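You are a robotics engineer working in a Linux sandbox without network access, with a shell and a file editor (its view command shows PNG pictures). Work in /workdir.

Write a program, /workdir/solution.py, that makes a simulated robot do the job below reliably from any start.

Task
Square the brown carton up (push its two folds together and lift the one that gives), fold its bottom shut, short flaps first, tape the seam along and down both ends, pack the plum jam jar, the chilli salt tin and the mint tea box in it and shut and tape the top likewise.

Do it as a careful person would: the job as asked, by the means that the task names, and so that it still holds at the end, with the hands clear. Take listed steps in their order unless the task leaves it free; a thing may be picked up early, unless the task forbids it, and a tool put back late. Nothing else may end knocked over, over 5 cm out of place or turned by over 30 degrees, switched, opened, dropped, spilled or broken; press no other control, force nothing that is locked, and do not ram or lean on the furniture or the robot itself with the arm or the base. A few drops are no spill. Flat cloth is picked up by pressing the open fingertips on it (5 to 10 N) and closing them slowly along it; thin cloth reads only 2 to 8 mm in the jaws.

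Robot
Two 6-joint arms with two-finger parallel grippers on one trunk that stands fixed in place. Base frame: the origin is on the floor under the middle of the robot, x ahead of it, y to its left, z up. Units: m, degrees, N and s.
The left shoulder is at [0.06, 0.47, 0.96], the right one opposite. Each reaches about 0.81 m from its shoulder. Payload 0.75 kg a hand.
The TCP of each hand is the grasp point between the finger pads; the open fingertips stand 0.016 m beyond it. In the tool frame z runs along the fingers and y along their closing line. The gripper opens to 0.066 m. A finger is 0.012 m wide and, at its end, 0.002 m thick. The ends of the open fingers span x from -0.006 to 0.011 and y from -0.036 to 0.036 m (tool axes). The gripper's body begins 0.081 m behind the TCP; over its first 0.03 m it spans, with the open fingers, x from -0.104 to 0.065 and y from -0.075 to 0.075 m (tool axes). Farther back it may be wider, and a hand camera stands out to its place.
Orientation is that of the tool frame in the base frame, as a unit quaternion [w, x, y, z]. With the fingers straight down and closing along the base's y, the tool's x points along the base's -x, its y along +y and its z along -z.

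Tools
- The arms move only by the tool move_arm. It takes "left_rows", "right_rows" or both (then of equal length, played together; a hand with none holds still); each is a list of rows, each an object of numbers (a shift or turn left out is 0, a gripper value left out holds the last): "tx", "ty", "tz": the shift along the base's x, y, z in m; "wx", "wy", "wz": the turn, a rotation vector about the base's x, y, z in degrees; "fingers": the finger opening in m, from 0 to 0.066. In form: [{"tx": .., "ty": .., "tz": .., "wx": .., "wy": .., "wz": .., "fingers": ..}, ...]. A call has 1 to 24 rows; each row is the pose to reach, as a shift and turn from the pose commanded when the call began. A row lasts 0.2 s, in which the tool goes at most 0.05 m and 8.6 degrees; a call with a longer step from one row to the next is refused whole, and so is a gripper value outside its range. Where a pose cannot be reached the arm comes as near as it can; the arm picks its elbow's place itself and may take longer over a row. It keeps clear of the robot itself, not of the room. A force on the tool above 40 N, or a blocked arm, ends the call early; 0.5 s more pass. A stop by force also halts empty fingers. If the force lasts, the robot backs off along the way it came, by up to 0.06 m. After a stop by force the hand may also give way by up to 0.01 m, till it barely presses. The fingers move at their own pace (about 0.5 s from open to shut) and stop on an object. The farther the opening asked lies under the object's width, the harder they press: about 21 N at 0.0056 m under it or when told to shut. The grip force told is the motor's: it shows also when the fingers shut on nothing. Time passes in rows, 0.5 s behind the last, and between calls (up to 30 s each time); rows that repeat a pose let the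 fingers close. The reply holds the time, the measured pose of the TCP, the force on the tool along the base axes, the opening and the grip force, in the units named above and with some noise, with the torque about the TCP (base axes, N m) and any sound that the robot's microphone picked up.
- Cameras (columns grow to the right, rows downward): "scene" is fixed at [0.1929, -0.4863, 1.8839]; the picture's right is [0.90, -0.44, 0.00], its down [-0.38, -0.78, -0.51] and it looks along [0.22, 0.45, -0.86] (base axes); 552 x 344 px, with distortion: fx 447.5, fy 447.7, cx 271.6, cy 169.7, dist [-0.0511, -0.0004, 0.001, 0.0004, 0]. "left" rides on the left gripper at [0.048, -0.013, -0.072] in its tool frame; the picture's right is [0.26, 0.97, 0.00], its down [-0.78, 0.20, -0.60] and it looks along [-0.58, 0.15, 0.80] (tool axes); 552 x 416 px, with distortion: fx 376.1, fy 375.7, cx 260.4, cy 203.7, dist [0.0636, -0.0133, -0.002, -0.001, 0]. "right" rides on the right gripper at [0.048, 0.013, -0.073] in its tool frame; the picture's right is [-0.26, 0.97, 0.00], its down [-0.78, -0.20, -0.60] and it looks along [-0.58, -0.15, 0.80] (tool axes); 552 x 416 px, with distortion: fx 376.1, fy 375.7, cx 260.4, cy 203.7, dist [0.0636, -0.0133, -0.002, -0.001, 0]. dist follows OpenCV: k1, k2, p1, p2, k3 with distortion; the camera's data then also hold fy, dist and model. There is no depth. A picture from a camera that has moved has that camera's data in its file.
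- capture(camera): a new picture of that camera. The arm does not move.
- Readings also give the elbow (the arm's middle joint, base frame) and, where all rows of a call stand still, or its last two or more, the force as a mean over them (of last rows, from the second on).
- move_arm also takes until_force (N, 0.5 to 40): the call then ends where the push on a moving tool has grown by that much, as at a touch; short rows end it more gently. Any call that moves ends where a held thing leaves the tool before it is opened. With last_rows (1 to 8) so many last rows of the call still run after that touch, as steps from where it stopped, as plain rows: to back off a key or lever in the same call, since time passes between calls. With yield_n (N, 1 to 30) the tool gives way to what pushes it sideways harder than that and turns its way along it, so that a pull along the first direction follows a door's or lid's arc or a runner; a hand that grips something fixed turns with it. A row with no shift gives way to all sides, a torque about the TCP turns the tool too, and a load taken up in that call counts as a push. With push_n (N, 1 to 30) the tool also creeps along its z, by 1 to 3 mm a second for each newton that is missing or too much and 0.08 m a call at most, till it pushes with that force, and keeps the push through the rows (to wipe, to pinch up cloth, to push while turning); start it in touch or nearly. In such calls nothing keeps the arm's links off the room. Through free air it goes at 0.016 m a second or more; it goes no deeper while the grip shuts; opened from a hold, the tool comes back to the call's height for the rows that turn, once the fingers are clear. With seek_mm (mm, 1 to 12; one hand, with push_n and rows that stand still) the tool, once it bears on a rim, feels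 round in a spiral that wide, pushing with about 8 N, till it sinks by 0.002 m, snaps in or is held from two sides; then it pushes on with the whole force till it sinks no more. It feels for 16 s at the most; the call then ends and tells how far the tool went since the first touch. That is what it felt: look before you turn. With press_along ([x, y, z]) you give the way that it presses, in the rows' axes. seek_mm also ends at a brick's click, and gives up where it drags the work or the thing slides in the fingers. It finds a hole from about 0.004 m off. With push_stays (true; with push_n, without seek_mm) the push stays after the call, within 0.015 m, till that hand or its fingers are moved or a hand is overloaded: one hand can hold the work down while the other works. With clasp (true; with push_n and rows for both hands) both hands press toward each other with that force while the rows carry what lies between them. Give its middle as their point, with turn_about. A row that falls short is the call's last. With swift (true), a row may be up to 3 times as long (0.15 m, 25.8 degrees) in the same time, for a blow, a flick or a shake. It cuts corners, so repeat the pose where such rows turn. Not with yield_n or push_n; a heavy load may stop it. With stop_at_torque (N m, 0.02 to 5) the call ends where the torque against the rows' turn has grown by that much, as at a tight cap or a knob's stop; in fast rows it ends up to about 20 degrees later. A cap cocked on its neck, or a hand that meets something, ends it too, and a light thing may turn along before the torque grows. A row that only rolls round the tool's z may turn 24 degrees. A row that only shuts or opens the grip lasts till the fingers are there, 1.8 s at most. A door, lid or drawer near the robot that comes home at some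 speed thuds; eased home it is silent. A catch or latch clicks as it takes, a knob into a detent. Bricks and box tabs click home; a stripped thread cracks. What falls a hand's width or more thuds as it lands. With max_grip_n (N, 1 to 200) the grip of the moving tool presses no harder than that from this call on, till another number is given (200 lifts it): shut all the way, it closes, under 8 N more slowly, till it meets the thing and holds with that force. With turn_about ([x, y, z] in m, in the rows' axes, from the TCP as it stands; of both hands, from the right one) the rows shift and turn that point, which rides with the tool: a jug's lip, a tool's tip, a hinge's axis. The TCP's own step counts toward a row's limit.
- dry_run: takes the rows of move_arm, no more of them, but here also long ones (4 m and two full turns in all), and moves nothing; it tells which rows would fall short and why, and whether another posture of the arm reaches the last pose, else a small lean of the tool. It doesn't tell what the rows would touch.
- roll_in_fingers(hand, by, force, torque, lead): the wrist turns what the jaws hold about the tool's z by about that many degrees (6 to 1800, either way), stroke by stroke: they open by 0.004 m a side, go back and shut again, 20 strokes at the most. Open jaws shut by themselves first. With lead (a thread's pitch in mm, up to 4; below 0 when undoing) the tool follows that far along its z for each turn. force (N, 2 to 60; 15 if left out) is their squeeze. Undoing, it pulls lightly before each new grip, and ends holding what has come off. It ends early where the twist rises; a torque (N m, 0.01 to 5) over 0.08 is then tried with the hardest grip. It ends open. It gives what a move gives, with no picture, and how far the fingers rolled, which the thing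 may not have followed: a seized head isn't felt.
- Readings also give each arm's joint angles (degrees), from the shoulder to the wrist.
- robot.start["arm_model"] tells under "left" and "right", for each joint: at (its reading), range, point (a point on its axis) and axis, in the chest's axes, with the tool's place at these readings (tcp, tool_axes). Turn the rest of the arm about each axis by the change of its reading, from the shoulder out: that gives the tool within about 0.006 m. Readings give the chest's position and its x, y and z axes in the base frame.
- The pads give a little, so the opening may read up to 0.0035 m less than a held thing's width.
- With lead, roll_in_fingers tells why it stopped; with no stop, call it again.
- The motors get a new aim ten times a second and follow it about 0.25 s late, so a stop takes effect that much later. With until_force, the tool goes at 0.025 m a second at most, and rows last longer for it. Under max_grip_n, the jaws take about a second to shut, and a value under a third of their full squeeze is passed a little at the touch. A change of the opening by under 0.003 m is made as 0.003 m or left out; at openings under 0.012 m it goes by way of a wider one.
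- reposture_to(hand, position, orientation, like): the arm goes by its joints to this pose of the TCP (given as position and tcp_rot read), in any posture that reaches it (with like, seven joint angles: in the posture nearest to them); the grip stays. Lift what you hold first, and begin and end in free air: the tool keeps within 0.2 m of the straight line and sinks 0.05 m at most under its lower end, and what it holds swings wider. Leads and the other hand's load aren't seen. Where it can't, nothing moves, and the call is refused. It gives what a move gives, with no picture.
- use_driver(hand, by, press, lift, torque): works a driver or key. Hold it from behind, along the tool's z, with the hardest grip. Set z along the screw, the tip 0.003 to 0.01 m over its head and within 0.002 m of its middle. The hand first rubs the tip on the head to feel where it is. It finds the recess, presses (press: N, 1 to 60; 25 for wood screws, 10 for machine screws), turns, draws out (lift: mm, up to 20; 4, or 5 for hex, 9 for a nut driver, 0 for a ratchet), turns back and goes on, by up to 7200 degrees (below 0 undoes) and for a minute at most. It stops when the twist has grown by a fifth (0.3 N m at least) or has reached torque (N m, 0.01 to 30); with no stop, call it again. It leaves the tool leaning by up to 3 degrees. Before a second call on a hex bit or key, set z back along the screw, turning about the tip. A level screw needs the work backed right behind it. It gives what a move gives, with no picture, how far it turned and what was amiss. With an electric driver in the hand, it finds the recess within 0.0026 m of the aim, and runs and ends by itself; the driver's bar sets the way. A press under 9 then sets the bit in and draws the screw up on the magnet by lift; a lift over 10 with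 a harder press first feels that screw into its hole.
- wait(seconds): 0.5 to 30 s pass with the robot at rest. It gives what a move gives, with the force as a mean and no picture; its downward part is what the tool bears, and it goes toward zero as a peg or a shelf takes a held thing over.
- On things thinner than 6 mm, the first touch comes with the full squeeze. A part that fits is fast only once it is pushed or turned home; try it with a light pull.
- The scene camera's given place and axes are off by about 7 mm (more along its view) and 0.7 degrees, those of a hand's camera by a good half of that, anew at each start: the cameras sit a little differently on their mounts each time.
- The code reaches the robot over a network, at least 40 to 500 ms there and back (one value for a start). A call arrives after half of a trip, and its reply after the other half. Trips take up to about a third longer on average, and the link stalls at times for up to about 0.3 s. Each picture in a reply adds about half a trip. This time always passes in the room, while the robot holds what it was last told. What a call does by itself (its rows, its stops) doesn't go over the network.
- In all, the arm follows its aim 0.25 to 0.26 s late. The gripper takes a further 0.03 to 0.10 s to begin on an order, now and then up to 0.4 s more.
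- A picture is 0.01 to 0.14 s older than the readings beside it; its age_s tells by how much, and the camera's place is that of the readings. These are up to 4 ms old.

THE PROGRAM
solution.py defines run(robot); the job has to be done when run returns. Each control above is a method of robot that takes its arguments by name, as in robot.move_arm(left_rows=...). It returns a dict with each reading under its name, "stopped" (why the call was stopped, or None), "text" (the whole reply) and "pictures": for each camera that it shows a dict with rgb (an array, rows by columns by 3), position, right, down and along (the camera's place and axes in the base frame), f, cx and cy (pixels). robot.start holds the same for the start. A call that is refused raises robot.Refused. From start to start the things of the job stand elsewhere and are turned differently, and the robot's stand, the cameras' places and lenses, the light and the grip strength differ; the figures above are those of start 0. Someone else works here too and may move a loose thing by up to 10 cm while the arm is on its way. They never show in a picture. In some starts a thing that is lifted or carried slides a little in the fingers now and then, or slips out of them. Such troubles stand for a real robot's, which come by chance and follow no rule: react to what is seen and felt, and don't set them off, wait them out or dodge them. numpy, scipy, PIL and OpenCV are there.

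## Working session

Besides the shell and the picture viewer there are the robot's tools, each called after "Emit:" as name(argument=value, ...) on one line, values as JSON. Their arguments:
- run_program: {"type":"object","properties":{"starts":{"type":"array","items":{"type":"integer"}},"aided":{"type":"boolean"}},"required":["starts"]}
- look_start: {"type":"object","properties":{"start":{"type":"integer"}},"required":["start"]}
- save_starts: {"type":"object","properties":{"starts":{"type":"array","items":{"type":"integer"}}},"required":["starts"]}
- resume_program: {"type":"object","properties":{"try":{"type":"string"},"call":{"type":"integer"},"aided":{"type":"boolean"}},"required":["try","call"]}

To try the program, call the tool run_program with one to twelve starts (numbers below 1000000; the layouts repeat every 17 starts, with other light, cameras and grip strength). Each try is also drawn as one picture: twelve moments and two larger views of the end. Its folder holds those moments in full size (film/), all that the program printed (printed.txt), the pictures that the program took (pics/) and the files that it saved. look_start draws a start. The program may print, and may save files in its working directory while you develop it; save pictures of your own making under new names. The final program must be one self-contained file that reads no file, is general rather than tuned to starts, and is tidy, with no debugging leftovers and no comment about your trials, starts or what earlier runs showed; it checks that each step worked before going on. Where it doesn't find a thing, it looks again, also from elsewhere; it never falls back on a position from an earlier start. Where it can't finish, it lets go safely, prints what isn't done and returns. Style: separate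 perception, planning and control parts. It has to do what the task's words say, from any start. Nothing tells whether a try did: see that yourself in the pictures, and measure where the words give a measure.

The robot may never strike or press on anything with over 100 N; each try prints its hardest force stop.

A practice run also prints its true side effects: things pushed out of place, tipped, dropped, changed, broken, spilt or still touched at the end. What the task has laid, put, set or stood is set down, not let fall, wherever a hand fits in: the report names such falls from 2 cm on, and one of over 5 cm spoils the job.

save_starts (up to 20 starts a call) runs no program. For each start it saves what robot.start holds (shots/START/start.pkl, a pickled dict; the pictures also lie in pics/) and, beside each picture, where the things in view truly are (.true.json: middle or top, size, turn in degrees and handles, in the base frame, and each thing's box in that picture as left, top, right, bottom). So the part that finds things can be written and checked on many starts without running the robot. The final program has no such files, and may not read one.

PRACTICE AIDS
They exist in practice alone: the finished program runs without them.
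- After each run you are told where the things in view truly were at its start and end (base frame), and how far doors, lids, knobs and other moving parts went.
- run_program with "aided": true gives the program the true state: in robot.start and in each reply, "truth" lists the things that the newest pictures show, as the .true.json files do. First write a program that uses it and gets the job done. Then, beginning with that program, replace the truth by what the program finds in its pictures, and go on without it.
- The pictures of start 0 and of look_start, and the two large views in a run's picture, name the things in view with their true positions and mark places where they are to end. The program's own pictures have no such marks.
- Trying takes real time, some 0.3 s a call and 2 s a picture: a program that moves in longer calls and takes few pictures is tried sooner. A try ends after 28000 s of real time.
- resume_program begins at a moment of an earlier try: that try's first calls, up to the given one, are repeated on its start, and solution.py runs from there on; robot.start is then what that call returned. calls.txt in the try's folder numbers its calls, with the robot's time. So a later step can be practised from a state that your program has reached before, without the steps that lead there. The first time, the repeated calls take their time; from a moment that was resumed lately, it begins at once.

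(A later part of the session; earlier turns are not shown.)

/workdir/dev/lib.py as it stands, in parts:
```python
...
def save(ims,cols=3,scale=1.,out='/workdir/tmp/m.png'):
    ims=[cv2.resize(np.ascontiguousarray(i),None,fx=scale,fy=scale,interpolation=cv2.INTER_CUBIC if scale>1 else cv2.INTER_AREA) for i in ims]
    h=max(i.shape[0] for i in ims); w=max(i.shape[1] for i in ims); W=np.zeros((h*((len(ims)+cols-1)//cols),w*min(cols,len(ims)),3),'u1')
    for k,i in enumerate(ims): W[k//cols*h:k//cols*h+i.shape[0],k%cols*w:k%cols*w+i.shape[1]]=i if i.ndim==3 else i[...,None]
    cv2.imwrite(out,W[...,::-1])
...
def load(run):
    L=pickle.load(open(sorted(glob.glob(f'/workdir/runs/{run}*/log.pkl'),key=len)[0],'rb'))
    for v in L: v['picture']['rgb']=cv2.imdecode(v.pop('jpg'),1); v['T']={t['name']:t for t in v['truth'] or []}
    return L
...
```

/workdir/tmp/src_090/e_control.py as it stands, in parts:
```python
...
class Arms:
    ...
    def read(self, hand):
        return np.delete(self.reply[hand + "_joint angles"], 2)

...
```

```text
truly, at the end (base frame, m): brown carton middle [0.223, 0.011, 0.854], turned -111.0 degrees; plum jam jar middle [0.482, -0.24, 0.775], turned -94.0 degrees; brown carton inside top [0.29, -0.017, 0.903], turned -111.0 degrees; chilli salt tin middle [0.572, -0.246, 0.77], turned -94.0 degrees; mint tea box middle [0.662, -0.252, 0.777], turned -94.0 degrees; brown carton left wall middle [0.332, 0.082, 0.864], turned to 88.9 degrees (shut 90.0, open 0.0); brown carton right wall middle [0.256, -0.118, 0.857], turned to 88.9 degrees (shut 90.0, open 0.0); brown carton right bottom flap middle [0.266, -0.082, 0.9], turned to 93.0 degrees (shut 90.0, open 0.0); brown carton left bottom flap middle [0.314, 0.046, 0.907], turned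 to 89.8 degrees (shut 90.0, open 0.0); brown carton front bottom flap middle [0.254, -0.003, 0.905], turned to 90.1 degrees (shut 90.0, open 0.0); brown carton back bottom flap middle [0.325, -0.033, 0.912], turned to 90.0 degrees (shut 90.0, open 0.0); brown carton right top flap middle [0.264, -0.117, 0.775], turned to 0.4 degrees (shut 90.0, open 0.0); brown carton back wall middle [0.365, -0.047, 0.868], turned to 91.1 degrees (shut 90.0, open 0.0); brown carton back top flap middle [0.373, -0.047, 0.782], turned to 1.2 degrees (shut 90.0, open 0.0); pantry tray middle [0.572, -0.246, 0.746], turned -94.0 degrees; red tape gun middle [0.404, 0.472, 0.769], turned 29.0 degrees
truly, parts that move: brown carton left bottom flap turns from 90 (shut) to 0 (open) degrees: 0 at the start, -0.6 to 149.7 on the way, 89.8 at the end; brown carton front bottom flap turns from 90 (shut) to 0 (open) degrees: 0 at the start, 0 to 90.6 on the way, 90.1 at the end; brown carton left wall turns from 90 (shut) to 0 (open) degrees: 2 at the start, 2 to 135 on the way, 88.9 at the end; brown carton right bottom flap turns from 90 (shut) to 0 (open) degrees: -0 at the start, -0.5 to 155.8 on the way, 93 at the end; brown carton back bottom flap turns from 90 (shut) to 0 (open) degrees: 0 at the start, 0 to 90.3 on the way, 90 at the end; brown carton back wall turns from 90 (shut) to 0 (open) degrees: 178 at the start, 45 to 178 on the way, 91.1 at the end; brown carton left top flap turns from 90 (shut) to 0 (open) degrees: 0 at the start, 0 to 0.1 on the way, 0 at the end; brown carton front top flap turns from 90 (shut) to 0 (open) degrees: 0 at the start, 0 to 3.3 on the way, 1.3 at the end
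Trouble in drop: forced drop.
EXC run/CODE/centre_carton/follow/sample_motion OutOfReach('a joint of the right arm would meet its limit')

start 273: the program ran to its end; ended at 632 s after 352 calls; force stops 0; side effects: none; picture: runs/090_start273/film.png
truly, at the start (base frame, m): brown carton middle [0.42, 0.12, 0.742], turned -97.0 degrees; plum jam jar middle [0.562, -0.233, 0.775], turned 91.0 degrees; brown carton inside top [0.378, 0.125, 0.818], turned -97.0 degrees; chilli salt tin middle [0.472, -0.235, 0.77], turned 91.0 degrees; mint tea box middle [0.382, -0.237, 0.777], turned 91.0 degrees; brown carton left bottom flap middle [0.342, 0.16, 0.748], turned to 0.0 degrees (shut 90.0, open 0.0); brown carton front bottom flap middle [0.334, 0.131, 0.742], turned to 0.0 degrees (shut 90.0, open 0.0); brown carton left wall middle [0.424, 0.15, 0.748], turned to 2.0 degrees (shut 90.0, open 0.0); brown carton back bottom flap middle [0.315, -0.018, 0.751], turned to 0.0 degrees (shut 90.0, open 0.0); brown carton right wall middle [0.397, -0.059, 0.744], turned to 2.0 degrees (shut 90.0, open 0.0); brown carton back wall middle [0.401, -0.029, 0.751], turned to 178.0 degrees (shut 90.0, open 0.0); brown carton left top flap middle [0.506, 0.139, 0.748], turned to 0.0 degrees (shut 90.0, open 0.0); brown carton front top flap middle [0.506, 0.109, 0.742], turned to 0.0 degrees (shut 90.0, open 0.0); pantry tray middle [0.472, -0.235, 0.746], turned 91.0 degrees; brown carton right top flap middle [0.479, -0.069, 0.744], turned to -0.0 degrees (shut 90.0, open 0.0); brown carton back top flap middle [0.487, -0.04, 0.751], turned to 0.0 degrees (shut 90.0, open 0.0)
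truly, at the end (base frame, m): brown carton middle [0.31, 0.002, 0.864], turned -178.0 degrees; plum jam jar middle [0.562, -0.233, 0.775], turned 91.0 degrees; brown carton inside top [0.314, -0.075, 0.906], turned -178.0 degrees; chilli salt tin middle [0.472, -0.235, 0.77], turned 91.0 degrees; mint tea box middle [0.382, -0.237, 0.777], turned 91.0 degrees; brown carton back wall middle [0.31, -0.152, 0.864], turned to 92.6 degrees (shut 90.0, open 0.0); tea towel middle [0.534, -0.501, 0.752], its own corners [[0.391, -0.362, 0.741], [0.41, -0.605, 0.741], [0.662, -0.628, 0.741], [0.659, -0.395, 0.741]], 48% lying open; brown carton back bottom flap middle [0.309, -0.113, 0.912], turned to 90.3 degrees (shut 90.0, open 0.0); pantry tray middle [0.472, -0.235, 0.746], turned 91.0 degrees; brown carton right bottom flap middle [0.242, -0.079, 0.907], turned to 92.4 degrees (shut 90.0, open 0.0); brown carton left bottom flap middle [0.379, -0.07, 0.905], turned to 95.2 degrees (shut 90.0, open 0.0); brown carton left wall middle [0.417, -0.071, 0.864], turned to 87.4 degrees (shut 90.0, open 0.0)
truly, parts that move: brown carton left bottom flap turns from 90 (shut) to 0 (open) degrees: 0 at the start, -0.3 to 156.7 on the way, 95.2 at the end; brown carton front bottom flap turns from 90 (shut) to 0 (open) degrees: 0 at the start, 0 to 90.5 on the way, 90.4 at the end; brown carton left wall turns from 90 (shut) to 0 (open) degrees: 2 at the start, 2 to 135 on the way, 87.4 at the end; brown carton back bottom flap turns from 90 (shut) to 0 (open) degrees: 0 at the start, 0 to 90.3 on the way, 90.3 at the end; brown carton right wall turns from 90 (shut) to 0 (open) degrees: 2 at the start, 2 to 92.4 on the way, 87.4 at the end; brown carton back wall turns from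 90 (shut) to 0 (open) degrees: 178 at the start, 45 to 178 on the way, 92.6 at the end; brown carton left top flap turns from 90 (shut) to 0 (open) degrees: 0 at the start, -0.2 to 0 on the way, -0.2 at the end; brown carton front top flap turns from 90 (shut) to 0 (open) degrees: 0 at the start, 0 to 3.1 on the way, 0.8 at the end
Trouble in drop: forced drop.
Trouble in picking up the fallen tape gun: the tape gun is not to be seen.
Trouble in picking up the fallen tape gun: the tape gun is not to be seen.
Trouble in picking up the fallen tape gun: the tape gun is not to be seen.
Trouble in picking up the fallen tape gun: the tape gun is not to be seen.

start 274: the program ran to its end; ended at 479 s after 300 calls; force stops 0; side effects: none; picture: runs/090_start274/film.png
truly, at the start (base frame, m): brown carton middle [0.398, 0.137, 0.742], turned -89.0 degrees; plum jam jar middle [0.282, -0.224, 0.775], turned -92.0 degrees; brown carton inside top [0.356, 0.137, 0.818], turned -89.0 degrees; chilli salt tin middle [0.372, -0.228, 0.77], turned -92.0 degrees; mint tea box middle [0.462, -0.232, 0.777], turned -92.0 degrees; brown carton left bottom flap middle [0.315, 0.166, 0.748], turned to 0.0 degrees (shut 90.0, open 0.0); brown carton front bottom flap middle [0.312, 0.136, 0.742], turned to 0.0 degrees (shut 90.0, open 0.0); pantry tray middle [0.372, -0.228, 0.746], turned -92.0 degrees; brown carton left wall middle [0.398, 0.167, 0.748], turned to 2.0 degrees (shut 90.0, open 0.0); brown carton right bottom flap middle [0.319, -0.044, 0.744], turned to -0.0 degrees (shut 90.0, open 0.0); brown carton back bottom flap middle [0.315, -0.014, 0.751], turned to 0.0 degrees (shut 90.0, open 0.0); brown carton right wall middle [0.402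, -0.043, 0.744], turned to 2.0 degrees (shut 90.0, open 0.0); brown carton back wall middle [0.401, -0.013, 0.751], turned to 178.0 degrees (shut 90.0, open 0.0); brown carton left top flap middle [0.48, 0.169, 0.748], turned to 0.0 degrees (shut 90.0, open 0.0); brown carton front top flap middle [0.485, 0.139, 0.742], turned to 0.0 degrees (shut 90.0, open 0.0); brown carton right top flap middle [0.484, -0.041, 0.744], turned to -0.0 degrees (shut 90.0, open 0.0)
truly, at the end (base frame, m): brown carton middle [0.261, 0.031, 0.864], turned -145.0 degrees; plum jam jar middle [0.282, -0.224, 0.775], turned -92.0 degrees; brown carton inside top [0.305, -0.032, 0.906], turned -145.0 degrees; chilli salt tin middle [0.372, -0.228, 0.77], turned -92.0 degrees; mint tea box middle [0.462, -0.232, 0.777], turned -92.0 degrees; tea towel middle [0.484, -0.501, 0.752], its own corners [[0.341, -0.362, 0.741], [0.36, -0.605, 0.741], [0.612, -0.628, 0.741], [0.609, -0.395, 0.741]], 48% lying open; pantry tray middle [0.372, -0.228, 0.746], turned -92.0 degrees; brown carton back wall middle [0.344, -0.098, 0.864], turned to 92.5 degrees (shut 90.0, open 0.0); brown carton right bottom flap middle [0.247, -0.074, 0.907], turned to 91.7 degrees (shut 90.0, open 0.0); brown carton back bottom flap middle [0.322, -0.067, 0.912], turned to 90.3 degrees (shut 90.0, open 0.0); brown carton right wall middle [0.215, -0.095, 0.864], turned to 87.5 degrees (shut 90.0, open 0.0)
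truly, parts that move: brown carton left bottom flap turns from 90 (shut) to 0 (open) degrees: 0 at the start, -1.3 to 152.8 on the way, 91.4 at the end; brown carton front bottom flap turns from 90 (shut) to 0 (open) degrees: 0 at the start, 0 to 90.4 on the way, 90.4 at the end; brown carton left wall turns from 90 (shut) to 0 (open) degrees: 2 at the start, 2 to 135 on the way, 87.5 at the end; brown carton right bottom flap turns from 90 (shut) to 0 (open) degrees: -0 at the start, -1.5 to 153.9 on the way, 91.7 at the end; brown carton back bottom flap turns from 90 (shut) to 0 (open) degrees: 0 at the start, 0 to 90.4 on the way, 90.3 at the end; brown carton right wall turns from 90 (shut) to 0 (open) degrees: 2 at the start, 2 to 92.3 on the way, 87.5 at the end; brown carton back wall turns from 90 (shut) to 0 (open) degrees: 178 at the start, 45 to 178 on the way, 92.5 at the end; brown carton left top flap turns from 90 (shut) to 0 (open) degrees: 0 at the start, -0.1 to 0 on the way, -0.1 at the end
Trouble in drop: forced drop.
Trouble in picking up the fallen tape gun: the left hand cannot get at the fallen tape gun.
Trouble in picking up the fallen tape gun: the left hand cannot get at the fallen tape gun.
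Trouble in picking up the fallen tape gun: the left hand cannot get at the fallen tape gun.
Trouble in picking up the fallen tape gun: the left hand cannot get at the fallen tape gun.

start 275: the program ran to its end; ended at 890 s after 509 calls; force stops 3, the hardest at 49 N; side effects: none; picture: runs/090_start275/film.png
truly, at the start (base frame, m): plum jam jar middle [0.255, -0.26, 0.775], turned -90.0 degrees; brown carton inside top [0.272, 0.12, 0.818], turned -90.0 degrees; chilli salt tin middle [0.345, -0.26, 0.77], turned -90.0 degrees; mint tea box middle [0.435, -0.26, 0.777], turned -90.0 degrees; brown carton left wall middle [0.315, 0.15, 0.748], turned to 2.0 degrees (shut 90.0, open 0.0); brown carton left top flap middle [0.397, 0.15, 0.748], turned to 0.0 degrees (shut 90.0, open 0.0); brown carton front top flap middle [0.401, 0.12, 0.742], turned to 0.0 degrees (shut 90.0, open 0.0); brown carton left bottom flap middle [0.232, 0.15, 0.748], turned to 0.0 degrees (shut 90.0, open 0.0); brown carton back wall middle [0.315, -0.03, 0.751], turned to 178.0 degrees (shut 90.0, open 0.0); brown carton front bottom flap middle [0.228, 0.12, 0.742], turned to 0.0 degrees (shut 90.0, open 0.0); brown carton back top flap middle [0.401, -0.03, 0.751], turned to 0.0 degrees (shut 90.0, open 0.0); brown carton back bottom flap middle [0.228, -0.03, 0.751], turned to 0.0 degrees (shut 90.0, open 0.0); pantry tray middle [0.345, -0.26, 0.746], turned -90.0 degrees; red tape gun middle [0.356, 0.4, 0.769], turned 0.0 degrees; leaflet middle [0.705, 0.1, 0.873], turned -90.0 degrees
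truly, at the end (base frame, m): brown carton middle [0.379, 0.024, 0.863], turned -147.0 degrees; plum jam jar middle [0.255, -0.26, 0.775], turned -90.0 degrees; brown carton inside top [0.421, -0.039, 0.906], turned -147.0 degrees; chilli salt tin middle [0.345, -0.26, 0.77], turned -90.0 degrees; mint tea box middle [0.435, -0.26, 0.777], turned -90.0 degrees; brown carton right bottom flap middle [0.362, -0.08, 0.906], turned to 92.5 degrees (shut 90.0, open 0.0); brown carton front bottom flap middle [0.4, -0.007, 0.911], turned to 90.3 degrees (shut 90.0, open 0.0); brown carton right wall middle [0.33, -0.1, 0.863], turned to 87.5 degrees (shut 90.0, open 0.0); brown carton back bottom flap middle [0.437, -0.075, 0.912], turned to 89.9 degrees (shut 90.0, open 0.0); brown carton left bottom flap middle [0.475, -0.002, 0.908], turned to 90.0 degrees (shut 90.0, open 0.0); brown carton back wall middle [0.458, -0.107, 0.864], turned to 92.5 degrees (shut 90.0, open 0.0); brown carton right top flap middle [0.33, -0.101, 0.781], turned to -0.1 degrees (shut 90.0, open 0.0); brown carton front top flap middle [0.375, 0.03, 0.777], turned to -11.7 degrees (shut 90.0, open 0.0); tea towel middle [0.434, -0.5, 0.752], its own corners [[0.291, -0.361, 0.741], [0.31, -0.604, 0.741], [0.562, -0.627, 0.741], [0.559, -0.395, 0.741]], 48% lying open; pantry tray middle [0.345, -0.26, 0.746], turned -90.0 degrees
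truly, parts that move: brown carton left wall turns from 90 (shut) to 0 (open) degrees: 2 at the start, 2 to 135 on the way, 87.5 at the end; brown carton left top flap turns from 90 (shut) to 0 (open) degrees: 0 at the start, 0 to 1.5 on the way, 1.5 at the end; brown carton front top flap turns from 90 (shut) to 0 (open) degrees: 0 at the start, -29 to 2.7 on the way, -11.7 at the end; brown carton left bottom flap turns from 90 (shut) to 0 (open) degrees: 0 at the start, -1.1 to 150.7 on the way, 90 at the end; brown carton back wall turns from 90 (shut) to 0 (open) degrees: 178 at the start, 45 to 178 on the way, 92.5 at the end; brown carton front bottom flap turns from 90 (shut) to 0 (open) degrees: 0 at the start, 0 to 90.4 on the way, 90.3 at the end; brown carton back top flap turns from 90 (shut) to 0 (open) degrees: 0 at the start, 0 to 10 on the way, 0.3 at the end; brown carton back bottom flap turns from 90 (shut) to 0 (open) degrees: 0 at the start, 0 to 90 on the way, 89.9 at the end
Trouble in drop: forced drop.
Trouble in picking up the fallen tape gun: a move was cut short: stopped in row 4 (left hand): the force on the tool passed its limit at 45 N (the readings are from after the stop); the commanded pose is now the measured one.
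Trouble in drop: forced drop.
Trouble in picking up the fallen tape gun: a move was cut short: stopped in row 4 (left hand): the force on the tool passed its limit at 49 N (the readings are from after the stop); the commanded pose is now the measured one.
Trouble in picking up the fallen tape gun: a move was cut short: stopped in row 4 (left hand): the force on the tool passed its limit at 41 N (the readings are from after the stop); the commanded pose is now the measured one.
EXC run/CODE/see_shut/see_carton/locate/locate Trouble('the carton is not to be seen')

start 276: the program ran to its end; ended at 628 s after 362 calls; force stops 0; side effects: none; picture: runs/090_start276/film.png
truly, at the start (base frame, m): brown carton middle [0.393, 0.054, 0.742], turned -87.0 degrees; plum jam jar middle [0.55, -0.265, 0.775], turned 103.0 degrees; brown carton inside top [0.351, 0.051, 0.818], turned -87.0 degrees; chilli salt tin middle [0.463, -0.285, 0.77], turned 103.0 degrees; mint tea box middle [0.375, -0.305, 0.777], turned 103.0 degrees; brown carton left bottom flap middle [0.309, 0.079, 0.748], turned to 0.0 degrees (shut 90.0, open 0.0); brown carton left wall middle [0.391, 0.084, 0.748], turned to 2.0 degrees (shut 90.0, open 0.0); brown carton front bottom flap middle [0.306, 0.049, 0.742], turned to 0.0 degrees (shut 90.0, open 0.0); brown carton left top flap middle [0.473, 0.089, 0.748], turned to 0.0 degrees (shut 90.0, open 0.0); brown carton front top flap middle [0.479, 0.059, 0.742], turned to 0.0 degrees (shut 90.0, open 0.0); brown carton back bottom flap middle [0.315, -0.101, 0.751], turned to 0.0 degrees (shut 90.0, open 0.0); brown carton back wall middle [0.401, -0.096, 0.751], turned to 178.0 degrees (shut 90.0, open 0.0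); brown carton back top flap middle [0.488, -0.091, 0.751], turned to 0.0 degrees (shut 90.0, open 0.0); pantry tray middle [0.463, -0.285, 0.746], turned 103.0 degrees; red tape gun middle [0.521, 0.345, 0.769], turned -2.0 degrees
truly, at the end (base frame, m): brown carton middle [0.26, -0.009, 0.864], turned -138.0 degrees; plum jam jar middle [0.55, -0.265, 0.775], turned 103.0 degrees; brown carton inside top [0.311, -0.066, 0.906], turned -138.0 degrees; chilli salt tin middle [0.463, -0.285, 0.77], turned 103.0 degrees; mint tea box middle [0.375, -0.305, 0.777], turned 103.0 degrees; tea towel middle [0.534, -0.551, 0.752], its own corners [[0.391, -0.412, 0.741], [0.41, -0.655, 0.741], [0.662, -0.678, 0.741], [0.659, -0.445, 0.741]], 48% lying open; pantry tray middle [0.463, -0.285, 0.746], turned 103.0 degrees; brown carton right wall middle [0.232, -0.137, 0.864], turned to 90.2 degrees (shut 90.0, open 0.0); brown carton right bottom flap middle [0.26, -0.111, 0.906], turned to 93.4 degrees (shut 90.0, open 0.0); brown carton back wall middle [0.363, -0.122, 0.864], turned to 89.8 degrees (shut 90.0, open 0.0); brown carton back bottom flap middle [0.338, -0.094, 0.912], turned to 90.5 degrees (shut 90.0, open 0.0); brown carton right top flap middle [0.232, -0.137, 0.782], turned to 0.1 degrees (shut 90.0, open 0.0); red tape gun middle [0.437, 0.119, 0.823], turned 48.0 degrees; brown carton back top flap middle [0.363, -0.122, 0.778], turned to 1.4 degrees (shut 90.0, open 0.0)
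truly, parts that move: brown carton left bottom flap turns from 90 (shut) to 0 (open) degrees: 0 at the start, 0 to 150.7 on the way, 93 at the end; brown carton left wall turns from 90 (shut) to 0 (open) degrees: 2 at the start, 2 to 135 on the way, 90.2 at the end; brown carton front bottom flap turns from 90 (shut) to 0 (open) degrees: 0 at the start, 0 to 90.5 on the way, 90.5 at the end; brown carton left top flap turns from 90 (shut) to 0 (open) degrees: 0 at the start, -0.1 to 0 on the way, -0.1 at the end; brown carton front top flap turns from 90 (shut) to 0 (open) degrees: 0 at the start, -0.9 to 1.8 on the way, 0.6 at the end; brown carton back bottom flap turns from 90 (shut) to 0 (open) degrees: 0 at the start, 0 to 90.5 on the way, 90.5 at the end; brown carton back wall turns from 90 (shut) to 0 (open) degrees: 178 at the start, 45 to 178 on the way, 89.8 at the end; brown carton back top flap turns from 90 (shut) to 0 (open) degrees: 0 at the start, 0 to 3 on the way, 1.4 at the end
Trouble in squaring the carton up: a move was cut short: stopped in row 12 (left hand): the held thing left the tool; the commanded pose is now the measured one.
Trouble in drop: forced drop.
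Trouble in picking up the fallen tape gun: the tape gun is not to be seen.
Trouble in picking up the fallen tape gun: the tape gun is not to be seen.
Trouble in picking up the fallen tape gun: the tape gun is not to be seen.
Trouble in picking up the fallen tape gun: the tape gun is not to be seen.

start 277: the program ran to its end; ended at 534 s after 304 calls; force stops 0; side effects: none; picture: runs/090_start277/film.png
truly, at the start (base frame, m): plum jam jar middle [0.368, -0.236, 0.775], turned -87.0 degrees; brown carton inside top [0.338, 0.18, 0.818], turned -99.0 degrees; chilli salt tin middle [0.458, -0.23, 0.77], turned -87.0 degrees; mint tea box middle [0.548, -0.225, 0.777], turned -87.0 degrees; brown carton left bottom flap middle [0.303, 0.216, 0.748], turned to 0.0 degrees (shut 90.0, open 0.0); brown carton front bottom flap middle [0.294, 0.187, 0.742], turned to 0.0 degrees (shut 90.0, open 0.0); brown carton left wall middle [0.384, 0.203, 0.748], turned to 2.0 degrees (shut 90.0, open 0.0); brown carton back bottom flap middle [0.27, 0.039, 0.751], turned to 0.0 degrees (shut 90.0, open 0.0); brown carton back wall middle [0.355, 0.025, 0.751], turned to 178.0 degrees (shut 90.0, open 0.0); brown carton left top flap middle [0.466, 0.189, 0.748], turned to 0.0 degrees (shut 90.0, open 0.0); brown carton front top flap middle [0.465, 0.159, 0.742], turned to 0.0 degrees (shut 90.0, open 0.0); brown carton right wall middle [0.35, -0.005, 0.744], turned to 2.0 degrees (shut 90.0, open 0.0); brown carton back top flap middle [0.44, 0.011, 0.751], turned to 0.0 degrees (shut 90.0, open 0.0); brown carton right top flap middle [0.431, -0.018, 0.744], turned to -0.0 degrees (shut 90.0, open 0.0); pantry tray middle [0.458, -0.23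, 0.746], turned -87.0 degrees; red tape gun middle [0.431, 0.431, 0.769], turned -8.0 degrees
truly, at the end (base frame, m): brown carton middle [0.282, 0.053, 0.864], turned -149.0 degrees; plum jam jar middle [0.368, -0.236, 0.775], turned -87.0 degrees; brown carton inside top [0.321, -0.013, 0.906], turned -149.0 degrees; chilli salt tin middle [0.458, -0.23, 0.77], turned -87.0 degrees; mint tea box middle [0.548, -0.225, 0.777], turned -87.0 degrees; tea towel middle [0.534, -0.451, 0.752], its own corners [[0.391, -0.312, 0.741], [0.41, -0.555, 0.741], [0.662, -0.578, 0.741], [0.659, -0.345, 0.741]], 48% lying open; pantry tray middle [0.458, -0.23, 0.746], turned -87.0 degrees; brown carton back wall middle [0.361, -0.079, 0.864], turned to 90.1 degrees (shut 90.0, open 0.0); brown carton back bottom flap middle [0.341, -0.046, 0.912], turned to 90.6 degrees (shut 90.0, open 0.0); brown carton right bottom flap middle [0.262, -0.049, 0.905], turned to 94.2 degrees (shut 90.0, open 0.0)
truly, parts that move: brown carton left bottom flap turns from 90 (shut) to 0 (open) degrees: 0 at the start, -0.5 to 152.8 on the way, 94.1 at the end; brown carton front bottom flap turns from 90 (shut) to 0 (open) degrees: 0 at the start, 0 to 90.6 on the way, 90.6 at the end; brown carton left wall turns from 90 (shut) to 0 (open) degrees: 2 at the start, 2 to 135 on the way, 89.9 at the end; brown carton back bottom flap turns from 90 (shut) to 0 (open) degrees: 0 at the start, 0 to 90.6 on the way, 90.6 at the end; brown carton back wall turns from 90 (shut) to 0 (open) degrees: 178 at the start, 45 to 178 on the way, 90.1 at the end; brown carton left top flap turns from 90 (shut) to 0 (open) degrees: 0 at the start, -0.2 to 0 on the way, -0.2 at the end; brown carton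 front top flap turns from 90 (shut) to 0 (open) degrees: 0 at the start, -0.8 to 3.4 on the way, 1.3 at the end; brown carton right wall turns from 90 (shut) to 0 (open) degrees: 2 at the start, 2 to 92.4 on the way, 89.9 at the end
Trouble in drop: forced drop.
Trouble in picking up the fallen tape gun: the left hand cannot get at the fallen tape gun.
Trouble in picking up the fallen tape gun: the left hand cannot get at the fallen tape gun.
Trouble in picking up the fallen tape gun: the left hand cannot get at the fallen tape gun.
Trouble in picking up the fallen tape gun: the left hand cannot get at the fallen tape gun.

start 278: the program ran to its end; ended at 578 s after 317 calls; force stops 0; side effects: none; picture: runs/090_start278/film.png
truly, at the start (base frame, m): plum jam jar middle [0.478, -0.245, 0.775], turned 81.0 degrees; brown carton inside top [0.322, 0.12, 0.818], turned -90.0 degrees; chilli salt tin middle [0.389, -0.232, 0.77], turned 81.0 degrees; mint tea box middle [0.3, -0.219, 0.777], turned 81.0 degrees; brown carton left wall middle [0.365, 0.15, 0.748], turned to 2.0 degrees (shut 90.0, open 0.0); brown carton left top flap middle [0.447, 0.15, 0.748], turned to 0.0 degrees (shut 90.0, open 0.0); brown carton left bottom flap middle [0.282, 0.15, 0.748], turned to 0.0 degrees (shut 90.0, open 0.0); brown carton front top flap middle [0.451, 0.12, 0.742], turned to 0.0 degrees (shut 90.0, open 0.0); brown carton front bottom flap middle [0.278, 0.12, 0.742], turned to 0.0 degrees (shut 90.0, open 0.0); pantry tray middle [0.389, -0.232, 0.746], turned 81.0 degrees; brown carton back bottom flap middle [0.278, -0.03, 0.751], turned to 0.0 degrees (shut 90.0, open 0.0); brown carton back wall middle [0.364, -0.03, 0.751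], turned to 178.0 degrees (shut 90.0, open 0.0); red tape gun middle [0.406, 0.4, 0.769], turned 0.0 degrees; brown carton back top flap middle [0.451, -0.03, 0.751], turned to 0.0 degrees (shut 90.0, open 0.0); leaflet middle [0.755, 0.1, 0.873], turned -90.0 degrees
truly, at the end (base frame, m): brown carton middle [0.258, 0.02, 0.864], turned -141.0 degrees; plum jam jar middle [0.477, -0.246, 0.775], turned 84.0 degrees; brown carton inside top [0.306, -0.04, 0.906], turned -141.0 degrees; chilli salt tin middle [0.388, -0.235, 0.77], turned 83.0 degrees; mint tea box middle [0.299, -0.222, 0.777], turned 83.0 degrees; tea towel middle [0.484, -0.501, 0.752], its own corners [[0.341, -0.362, 0.741], [0.36, -0.605, 0.741], [0.612, -0.628, 0.741], [0.609, -0.395, 0.741]], 48% lying open; pantry tray middle [0.387, -0.239, 0.746], turned 85.0 degrees; brown carton back wall middle [0.349, -0.104, 0.864], turned to 92.5 degrees (shut 90.0, open 0.0); brown carton right bottom flap middle [0.25, -0.086, 0.906], turned to 93.1 degrees (shut 90.0, open 0.0); brown carton right wall middle [0.22, -0.109, 0.864], turned to 87.5 degrees (shut 90.0, open 0.0); brown carton back bottom flap middle [0.325, -0.074, 0.912], turned to 89.9 degrees (shut 90.0, open 0.0)
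truly, parts that move: brown carton left wall turns from 90 (shut) to 0 (open) degrees: 2 at the start, 2 to 135 on the way, 87.5 at the end; brown carton left top flap turns from 90 (shut) to 0 (open) degrees: 0 at the start, -0.1 to 0 on the way, -0.1 at the end; brown carton left bottom flap turns from 90 (shut) to 0 (open) degrees: 0 at the start, -0.6 to 152.9 on the way, 91.2 at the end; brown carton front top flap turns from 90 (shut) to 0 (open) degrees: 0 at the start, -0.7 to 1.6 on the way, 1 at the end; brown carton front bottom flap turns from 90 (shut) to 0 (open) degrees: 0 at the start, 0 to 90.4 on the way, 90.4 at the end; brown carton back bottom flap turns from 90 (shut) to 0 (open) degrees: 0 at the start, 0 to 89.9 on the way, 89.9 at the end; brown carton back wall turns from 90 (shut) to 0 (open) degrees: 178 at the start, 45 to 178 on the way, 92.5 at the end; brown carton back top flap turns from 90 (shut) to 0 (open) degrees: 0 at the start, 0 to 4.4 on the way, 1.5 at the end
Trouble in drop: forced drop.
Trouble in picking up the fallen tape gun: the left hand cannot get at the fallen tape gun.
Trouble in picking up the fallen tape gun: the left hand cannot get at the fallen tape gun.
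Trouble in picking up the fallen tape gun: the left hand cannot get at the fallen tape gun.
Trouble in picking up the fallen tape gun: the left hand cannot get at the fallen tape gun.

start 279: the program ran to its end; ended at 692 s after 383 calls; force stops 2, the hardest at 46 N; side effects: none; picture: runs/090_start279/film.png
truly, at the start (base frame, m): plum jam jar middle [0.253, -0.251, 0.775], turned -114.0 degrees; brown carton inside top [0.348, 0.046, 0.818], turned -9.0 degrees; chilli salt tin middle [0.335, -0.288, 0.77], turned -114.0 degrees; mint tea box middle [0.418, -0.324, 0.777], turned -114.0 degrees; brown carton left wall middle [0.325, 0.092, 0.748], turned to 2.0 degrees (shut 90.0, open 0.0); brown carton left top flap middle [0.338, 0.173, 0.748], turned to 0.0 degrees (shut 90.0, open 0.0); brown carton left bottom flap middle [0.312, 0.01, 0.748], turned to 0.0 degrees (shut 90.0, open 0.0); brown carton front top flap middle [0.368, 0.172, 0.742], turned to 0.0 degrees (shut 90.0, open 0.0); brown carton front bottom flap middle [0.342, 0.002, 0.742], turned to 0.0 degrees (shut 90.0, open 0.0); brown carton back wall middle [0.503, 0.064, 0.751], turned to 178.0 degrees (shut 90.0, open 0.0); brown carton back top flap middle [0.516, 0.149, 0.751], turned to 0.0 degrees (shut 90.0, open 0.0); brown carton back bottom flap middle [0.49, -0.021, 0.751], turned to 0.0 degrees (shut 90.0, open 0.0); pantry tray middle [0.335, -0.288, 0.746], turned -114.0 degrees; red tape gun middle [0.331, 0.375, 0.769], turned 23.0 degrees
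truly, at the end (base frame, m): brown carton middle [0.362, 0.059, 0.864], turned -135.0 degrees; plum jam jar middle [0.253, -0.251, 0.775], turned -114.0 degrees; brown carton inside top [0.417, 0.005, 0.906], turned -135.0 degrees; chilli salt tin middle [0.335, -0.288, 0.77], turned -114.0 degrees; mint tea box middle [0.418, -0.324, 0.777], turned -114.0 degrees; brown carton left wall middle [0.49, 0.078, 0.864], turned to 87.4 degrees (shut 90.0, open 0.0); brown carton right wall middle [0.339, -0.073, 0.864], turned to 87.4 degrees (shut 90.0, open 0.0); brown carton left bottom flap middle [0.462, 0.052, 0.908], turned to 90.5 degrees (shut 90.0, open 0.0); brown carton right bottom flap middle [0.367, -0.047, 0.907], turned to 92.5 degrees (shut 90.0, open 0.0); brown carton front bottom flap middle [0.389, 0.032, 0.912], turned to 90.3 degrees (shut 90.0, open 0.0); brown carton left top flap middle [0.49, 0.078, 0.782], turned to 0.2 degrees (shut 90.0, open 0.0); brown carton right top flap middle [0.339, -0.073, 0.782], turned to 0.0 degrees (shut 90.0, open 0.0); brown carton back bottom flap middle [0.439, -0.027, 0.912], turned to 90.3 degrees (shut 90.0, open 0.0); brown carton back wall middle [0.466, -0.054, 0.864], turned to 92.6 degrees (shut 90.0, open 0.0); brown carton front top flap middle [0.362, 0.059, 0.778], turned to -0.2 degrees (shut 90.0, open 0.0); brown carton back top flap middle [0.466, -0.054, 0.778], turned to 0.7 degrees (shut 90.0, open 0.0)
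truly, parts that move: brown carton left wall turns from 90 (shut) to 0 (open) degrees: 2 at the start, 2 to 134.6 on the way, 87.4 at the end; brown carton left top flap turns from 90 (shut) to 0 (open) degrees: 0 at the start, 0 to 0.4 on the way, 0.2 at the end; brown carton left bottom flap turns from 90 (shut) to 0 (open) degrees: 0 at the start, -0.4 to 152.3 on the way, 90.5 at the end; brown carton front top flap turns from 90 (shut) to 0 (open) degrees: 0 at the start, -4.5 to 3.2 on the way, -0.2 at the end; brown carton front bottom flap turns from 90 (shut) to 0 (open) degrees: 0 at the start, 0 to 90.4 on the way, 90.3 at the end; brown carton back wall turns from 90 (shut) to 0 (open) degrees: 178 at the start, 45.4 to 178 on the way, 92.6 at the end; brown carton back top flap turns from 90 (shut) to 0 (open) degrees: 0 at the start, 0 to 5 on the way, 0.7 at the end; brown carton back bottom flap turns from 90 (shut) to 0 (open) degrees: 0 at the start, 0 to 90.4 on the way, 90.3 at the end
Trouble in drop: forced drop.
Trouble in picking up the fallen tape gun: a move was cut short: stopped in row 3 (left hand): the force on the tool passed its limit at 46 N (the readings are from after the stop); the commanded pose is now the measured one.
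Trouble in picking up the fallen tape gun: a move was cut short: stopped in row 3 (left hand): the force on the tool passed its limit at 45 N (the readings are from after the stop); the commanded pose is now the measured one.
EXC run/CODE/centre_carton/require Trouble('the carton is not at its work place')
```

```bash
cd /workdir && for n in 270 271 272 273 274 275 276 277 278 279; do echo == $n; grep -h "DROP\|LANDED\|RESULT\|left the tool;\|passed its limit" runs/090_start$n/dev.txt | grep -v ^TROUBLE | cut -c1-150; done; cat > tmp/g4.py <<'E'
exec(open('/workdir/dev/lib.py').read())
ims=[]
for n in range(270,280):
    L=load(f'090_start{n}'); k=[i for i,v in enumerate(L) if v['camera']=='scene' and v['where']=='']
    i=next(i for i in range(k[0]+1,len(L)) if L[i]['camera']=='scene')
    ims.append(L[i]['picture']['rgb'])
save(ims,4,.8)
E
OMP_NUM_THREADS=1 python tmp/g4.py
```

```text
== 270
   201 aim_roller travel n21 L lack[0 0 0] w0.0 roller [-124 378 -8] TRUE [-201 347 -71] lean -100 tilt 0 t6 -0.02 push[0 0 0] | [382 42 864] -49.2 bo
DROP at row 4 of 35
LANDED [0.33, 0.193, 0.767] 17.0 176
   357 relay_gun shift n20 L lack[0 0 0] F[0 -0 -2] w0  | [298 -64 864] -37.8 bot 2 [92 93 90 90] !stopped in row 5 (left hand): the held thing left t
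   387 relay_gun shift n20 L lack[0 0 0] F[0 -0 -2] w6  | [298 -64 864] -37.8 bot 2 [92 93 90 90] !stopped in row 5 (left hand): the held thing left t
   416 relay_gun shift n20 L lack[0 0 0] F[-1 1 -3] w0  | [298 -64 864] -37.8 bot 2 [92 93 90 90] !stopped in row 5 (left hand): the held thing left t
   444 relay_gun shift n20 L lack[0 0 0] F[-2 0 -3] w6  | [298 -64 864] -37.8 bot 2 [92 93 90 90] !stopped in row 5 (left hand): the held thing left t
RESULT FELL [0.326, 0.216, 0.767] 19.0 176
== 271
DROP at row 6 of 35
LANDED [0.445, 0.312, 0.767] -21.0 176
RESULT ok [0.388, 0.463, 0.769] 28.0 0
DROP at row 9 of 34
LANDED [0.53, 0.134, 0.769] -17.0 0
   362 relay_gun travel n8 L lack[0 0 0] F[-0 -0 4] w46  | [386 3 864] -51.8 bot -0 [93 94 90 90] !stopped in row 8 (left hand): the force on the tool
   378 grip_handle move n4 L lack[0 0 0] F[0 1 5] w46  | [403 -34 863] -58.0 bot -0 [93 94 90 90] !stopped in row 4 (left hand): the force on the tool
   410 relay_gun move n21 L lack[0 0 0] F[-0 -0 -0] w0   !stopped in row 11 (left hand): the held thing left the tool; the commanded pose is now the m
RESULT ok [0.571, 0.43, 0.769] -3.0 0
== 272
DROP at row 6 of 35
LANDED [0.36, 0.288, 0.767] 27.0 174
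RESULT ok [0.404, 0.472, 0.769] 29.0 0
== 273
DROP at row 1 of 34
LANDED [0.584, 0.054, 0.789] 102.0 90
RESULT FELL [0.584, 0.054, 0.789] 102.0 90
== 274
DROP at row 1 of 35
LANDED [0.551, 0.031, 0.769] 44.0 0
RESULT FELL [0.551, 0.031, 0.769] 44.0 0
== 275
DROP at row 5 of 34
LANDED [0.484, 0.165, 0.767] 86.0 176
   300 grip_handle move n4 L lack[0 0 0] F[-0 -1 3] w46  | [315 -20 863] -43.0 bot 2 [92 93 90 90] !stopped in row 4 (left hand): the force on the too
RESULT ok [0.412, 0.468, 0.769] 27.0 0
DROP at row 10 of 31
LANDED [0.434, 0.182, 0.769] 29.0 0
   419 grip_handle move n4 L lack[0 0 0] F[-1 0 10] w46  | [410 -25 868] -55.5 bot 2 [90 92 90 90] !stopped in row 4 (left hand): the force on the too
   448 grip_handle move n4 L lack[0 0 0] F[-0 1 4] w46  | [420 -43 862] -56.5 bot 2 [90 92 90 90] !stopped in row 4 (left hand): the force on the tool
RESULT ok [0.419, 0.447, 0.769] 7.0 0
== 276
   55 take_gun shift n17 L lack[0 0 0] F[0 0 -2] w5   !stopped in row 12 (left hand): the held thing left the tool; the commanded pose is now the meas
DROP at row 6 of 35
LANDED [0.437, 0.119, 0.823] 48.0 90
RESULT FELL [0.437, 0.119, 0.823] 48.0 90
== 277
DROP at row 2 of 35
LANDED [0.599, 0.056, 0.769] 88.0 0
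RESULT FELL [0.599, 0.056, 0.769] 88.0 0
== 278
DROP at row 2 of 34
LANDED [0.582, 0.0, 0.769] 82.0 0
RESULT FELL [0.582, 0.0, 0.769] 82.0 0
== 279
DROP at row 1 of 34
LANDED [0.467, 0.158, 0.767] 95.0 176
   294 grip_handle move n4 L lack[0 0 0] F[-5 6 0] w46  | [316 -56 864] -66.8 bot 3 [91 93 90 90] !stopped in row 3 (left hand): the force on the tool
   316 grip_handle move n4 L lack[0 0 0] F[-4 6 0] w46  | [316 -63 864] -67.0 bot 3 [91 93 90 90] !stopped in row 3 (left hand): the force on the tool
RESULT ok [0.418, 0.466, 0.769] 27.0 0
```

View /workdir/tmp/m.png

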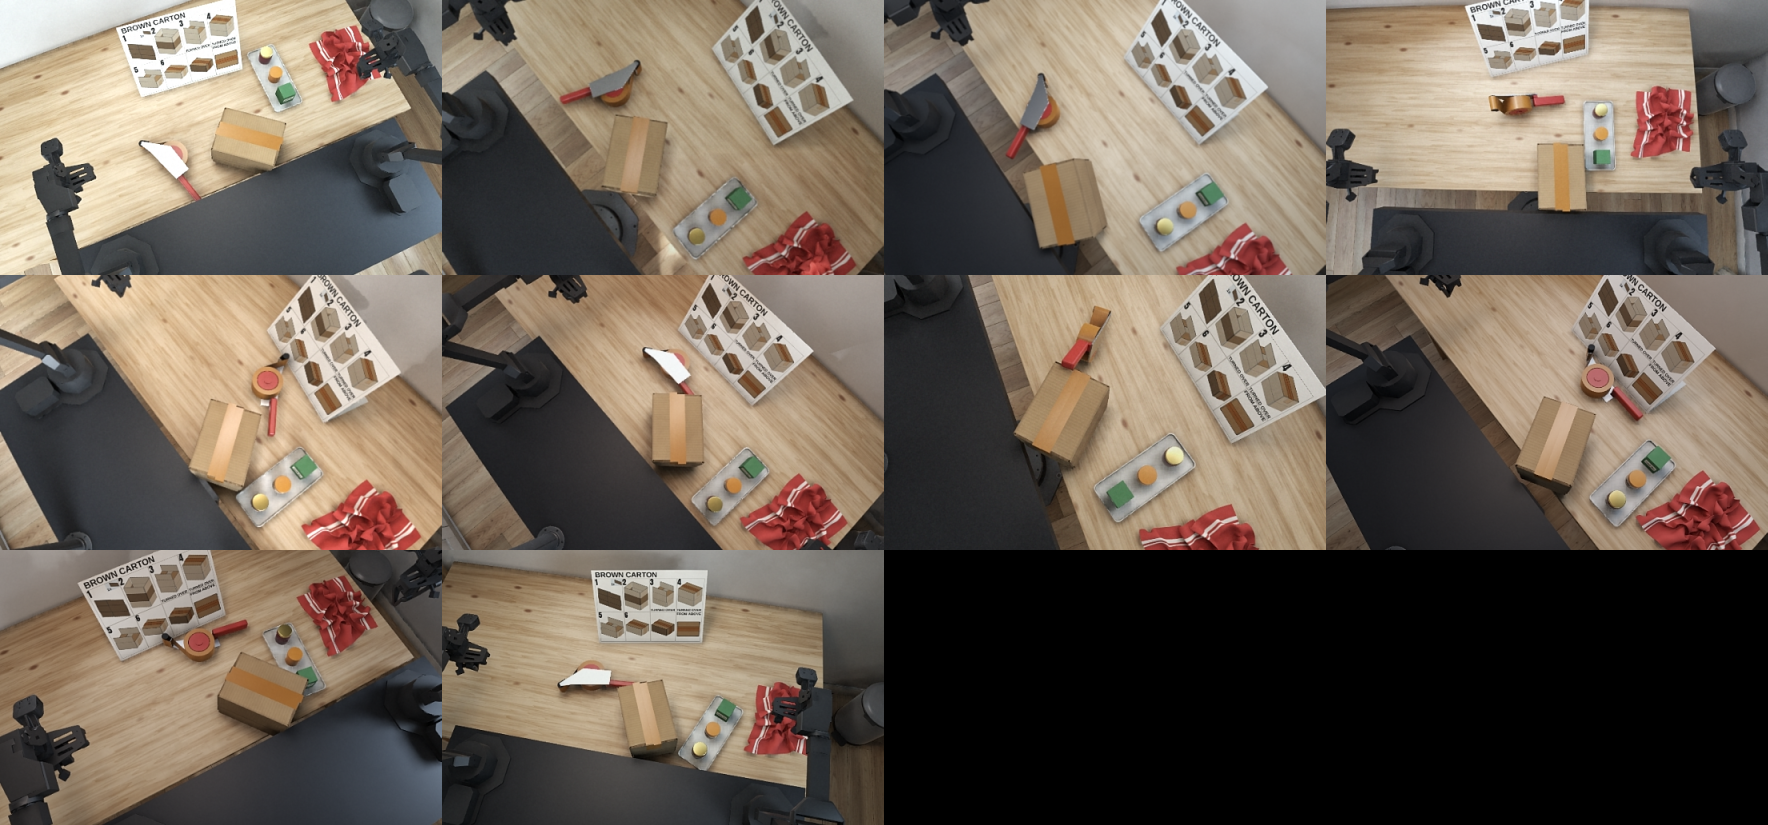

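```bash
cd /workdir && sed -n 86,145p src/d_planning2.py; sed -n 198,206p src/d_planning2.py; grep -n -A22 "centre_carton pic" runs/090_start279/dev.txt | tail -22 | cut -c1-190; grep -B8 -m1 "passed its limit" runs/090_start271/dev.txt | cut -c1-200
```

```text
def moved_to(carton, place, share, height):
    """The carton so far on its way to a place, with its middle at that height."""
    centre = carton.centre + (place.centre - carton.centre) * share
    return replace(carton, centre=vec(*centre[:2], height), yaw=carton.yaw + wrap(place.yaw - carton.yaw) * share)


def standing_up(carton):
    """Steps that lift the lying carton, tip it and set it down bottom up, and the carton as it then stands."""
    lifted = replace(carton, centre=vec(0.45, min(carton.centre[1], 0.04), 0.885))
    stood = Carton(vec(0.345, 0, MIDDLE_HEIGHT["bottom up"]), 0, "bottom up", carton.shear)
    steps = [pinching(replace(carton, centre=carton.centre + 0.03 * Z), 0, 0.0)]
    steps += [pinching(moved_to(lifted, stood, share, 0.885 + 0.007 * sind(180 * share)), 90 * share, 0.0)
              for share in np.linspace(0, 1, 10)]
    return steps, stood


def spinning(carton):
    """Steps that carry the standing carton by its flaps to the work place."""
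    low = MIDDLE_HEIGHT["bottom up"] - 0.001
    way = [(share, low + 0.011) for share in np.linspace(0, 1, 7)] + [(1, low)]
    return [pinching_from_above(moved_to(carton, WORK, *point), 0.0) for point in way]


def holding_ends(carton, gap):
    """Both hands' fingertips so far from the carton's end walls, to either side of the tape."""
    return both(lambda hand: at_tip(carton.point(0, SIDE[hand] * (0.111 + gap), 0.022),
                                    carton.axes @ rx(-45 * SIDE[hand]) @ rz(-90 * SIDE[hand]) @ DOWN, OPEN))


def strayed(carton):
    """Whether the standing carton is too far from its work place for the hands to reach all round it."""
    place = PLACES[carton.attitude]
    return np.linalg.norm((carton.centre - place.centre)[:2]) > 0.028 or abs(wrap(carton.yaw - place.yaw)) > 9


def clasping(middle, yaw, turned, slope, gap):
    """The hands on the end walls: the open left one turns the carton, the right one's tips are the pivot."""
    axes, up = rz(yaw), ry(-turned) @ Z
    fingers = -(cosd(slope) * Y + sind(slope) * up)
    left = axes @ frame(fingers, np.cross(fingers, ry(-turned) @ X))
    right = axes @ frame(cosd(48) * Y - sind(48) * ry(-18) @ Z, ry(-18) @ Z) @ rz(-90)
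    return {LEFT: at_tip(middle + axes @ Y * (0.109 + gap + 0.004 * abs(sind(slope))), left, OPEN),
            RIGHT: at_tip(middle - axes @ Y * (0.111 + gap), right)}


def turning_over(carton):
    """(middle, yaw, turned, slope) at each stage of turning the clasped carton over and setting it down."""
    here, there, end = carton.centre * (1, 1, 0), vec(0.365, 0.03, 0), PACKING.centre * (1, 1, 0)
    stages = [(here + 0.85 * Z, carton.yaw, 0, 30), (here + 0.862 * Z, carton.yaw, 0, 28), (there + 0.875 * Z, -28, 0, 10)]
    stages += [(there + height * Z, -28, turned, slope) for turned, slope, height in (
        (20, 5, 0.915), (45, 0, 0.92), (70, 0, 0.92), (90, 0, 0.92), (112, 0, 0.915), (135, 0, 0.905), (160, -3, 0.885),
        (180, -6, 0.85))]
    return stages + [(end + 0.825 * Z, PACKING.yaw, 180, -17), (end + 0.805 * Z, PACKING.yaw, 180, -22)]


# ---- Folding flaps ----

SHORT_FLAP, LONG_FLAP = {LEFT: FAR, RIGHT: NEAR}, {LEFT: INNER, RIGHT: OUTER}




def barring(carton, along=-0.012, height=0.0, across=-0.023):
    """The right fingers laid across the seam, which holds both long flaps down."""
    R = carton.axes @ rz(-6) @ ry(62) @ DOWN
    return at_tip(carton.on_top(across, along, height) + 0.003 * R[:, 0], R)


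# ---- The tape gun ----
129-> 163 t=274 close_bottom/close/shut_bottom/fold_outer pic 68
--
345:> 362 t=663 centre_carton pic 113
346-   363 approach travel n21 L lack[0 -0 -1] F[-5 3 -3] w66 R lack[0 -1 3] F[0 1 1] w66  | [316 -64 864] -67.0 bot 3 [91 93 90 90] 
347-   364 approach travel n8 L lack[1 2 -2] F[-5 4 -0] w66 R lack[-1 0 3] F[-0 1 2] w66   
348-  = carton pics 113.. shares [0.87] cpu 0.8 found [316 -60 864] -66.6 bot 3 [90 90 90 89] true [316 -64 864] -67.0 bot 3 [91 93 90 90] 
349-   368 centre_carton follow n4 L lack[2 1 1] F[1 -2 0] w66 R lack[0 0 2] F[0 -2 0] w66   
350-   369 centre_carton settle n1 L lack[-1 -0 -1] F[-6 5 0] w66 R lack[-0 -1 -2] F[0 1 -2] w66   
351-   370 centre_carton settle n1 L lack[-1 -1 3] F[8 -6 -0] w66 R lack[-0 -2 1] F[0 1 1] w66   
352-   371 centre_carton settle n1 L lack[0 -1 1] F[1 -0 -1] w66 R lack[0 0 -1] F[-0 3 -0] w66   
353-   372 centre_carton follow n5 L lack[-1 1 -7] F[2 8 -1] w66 R lack[4 0 1] F[-7 -6 1] w66  | [312 -62 866] -62.7 bot 2 [91 93 90 90] 
354-   373 centre_carton follow n5 L lack[-2 -1 -2] F[13 -3 -1] w66 R lack[4 1 -1] F[-7 -3 -3] w66  | [312 -60 868] -63.3 bot 3 [91 93 90 90] 
355-   374 centre_carton follow n5 L lack[2 -0 -0] F[6 2 -2] w66 R lack[4 0 1] F[-6 -6 0] w66  | [332 -42 864] -58.3 bot 3 [90 92 90 90] 
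356-   375 centre_carton follow n5 L lack[1 3 -3] F[4 3 0] w66 R lack[3 -1 -1] F[-6 -6 -1] w66  | [359 -30 864] -53.6 bot 3 [90 92 90 90] 
357-   376 centre_carton follow n5 L lack[1 2 -1] F[11 -2 0] w66 R lack[-0 1 -2] F[-4 -6 1] w66  | [387 -16 864] -49.5 bot 3 [90 92 90 90] 
358-   377 centre_carton follow n5 L lack[1 4 -1] F[6 2 -1] w66 R lack[1 1 0] F[-5 -7 1] w66  | [414 2 864] -45.4 bot 3 [90 92 90 90] 
359-   378 centre_carton follow n1 L lack[0 2 -3] F[4 4 1] w66 R lack[-0 0 -2] F[-5 -3 1] w66  | [416 4 864] -45.0 bot 3 [90 92 90 90] 
360-   379 centre_carton follow n3 L lack[-1 -0 -3] F[-7 3 0] w66 R lack[-1 1 -1] F[0 3 -1] w66  | [414 3 864] -45.0 bot 3 [90 92 90 90] 
361-   380 centre_carton follow n3 L lack[1 -0 -0] F[4 -1 -1] w66 R lack[-0 2 -1] F[1 2 -1] w66   
362-  = carton pics 116.. shares [0.24, 0.07, 0.88, 0.88, 0.88] cpu 3.6 found [412 6 864] -45.1 bot 1 [90 90 91 89] true [414 3 864] -45.0 bot 3 [90 92 90 90] 
363-TROUBLE centre_carton the carton is not at its work place
364-Trouble('the carton is not at its work place')
   354 let_go shift n5 L lack[1 2 1] F[0 0 -2] w0 R lack[-1 0 3] F[-2 -1 -2] w66  | [377 15 864] -51.0 bot -0 [93 ? 90 90] 
> 356 t=617 recover_gun pic 102
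  = tape gun pics 102.. shares [0.01, 0.74, 0.74] cpu 4.0 found [650 41 769] -17.1 true None 
> 357 t=617 recover_gun/see_shut pic 103
  = carton pics 103.. shares [0.37, 0.55, 0.36, 0.55, 0.55] cpu 2.4 found [377 13 864] -51.6 bot -0 [90 90 52 42] true None 
   359 approach travel n10 L lack[0 -1 1] F[-2 2 0] w66  | [377 15 864] -51.1 bot -0 [93 94 90 90] 
  = tape gun pics 104.. shares [0.8] cpu 0.2 found [652 40 769] -17.2 true [651 44 769] -17.0 
> 361 t=626 recover_gun/relay_gun pic 106
   362 relay_gun travel n8 L lack[0 0 0] F[-0 -0 4] w46  | [386 3 864] -51.8 bot -0 [93 94 90 90] !stopped in row 8 (left hand): the force on the tool passed its limit at 40 N (the readings are from a
```

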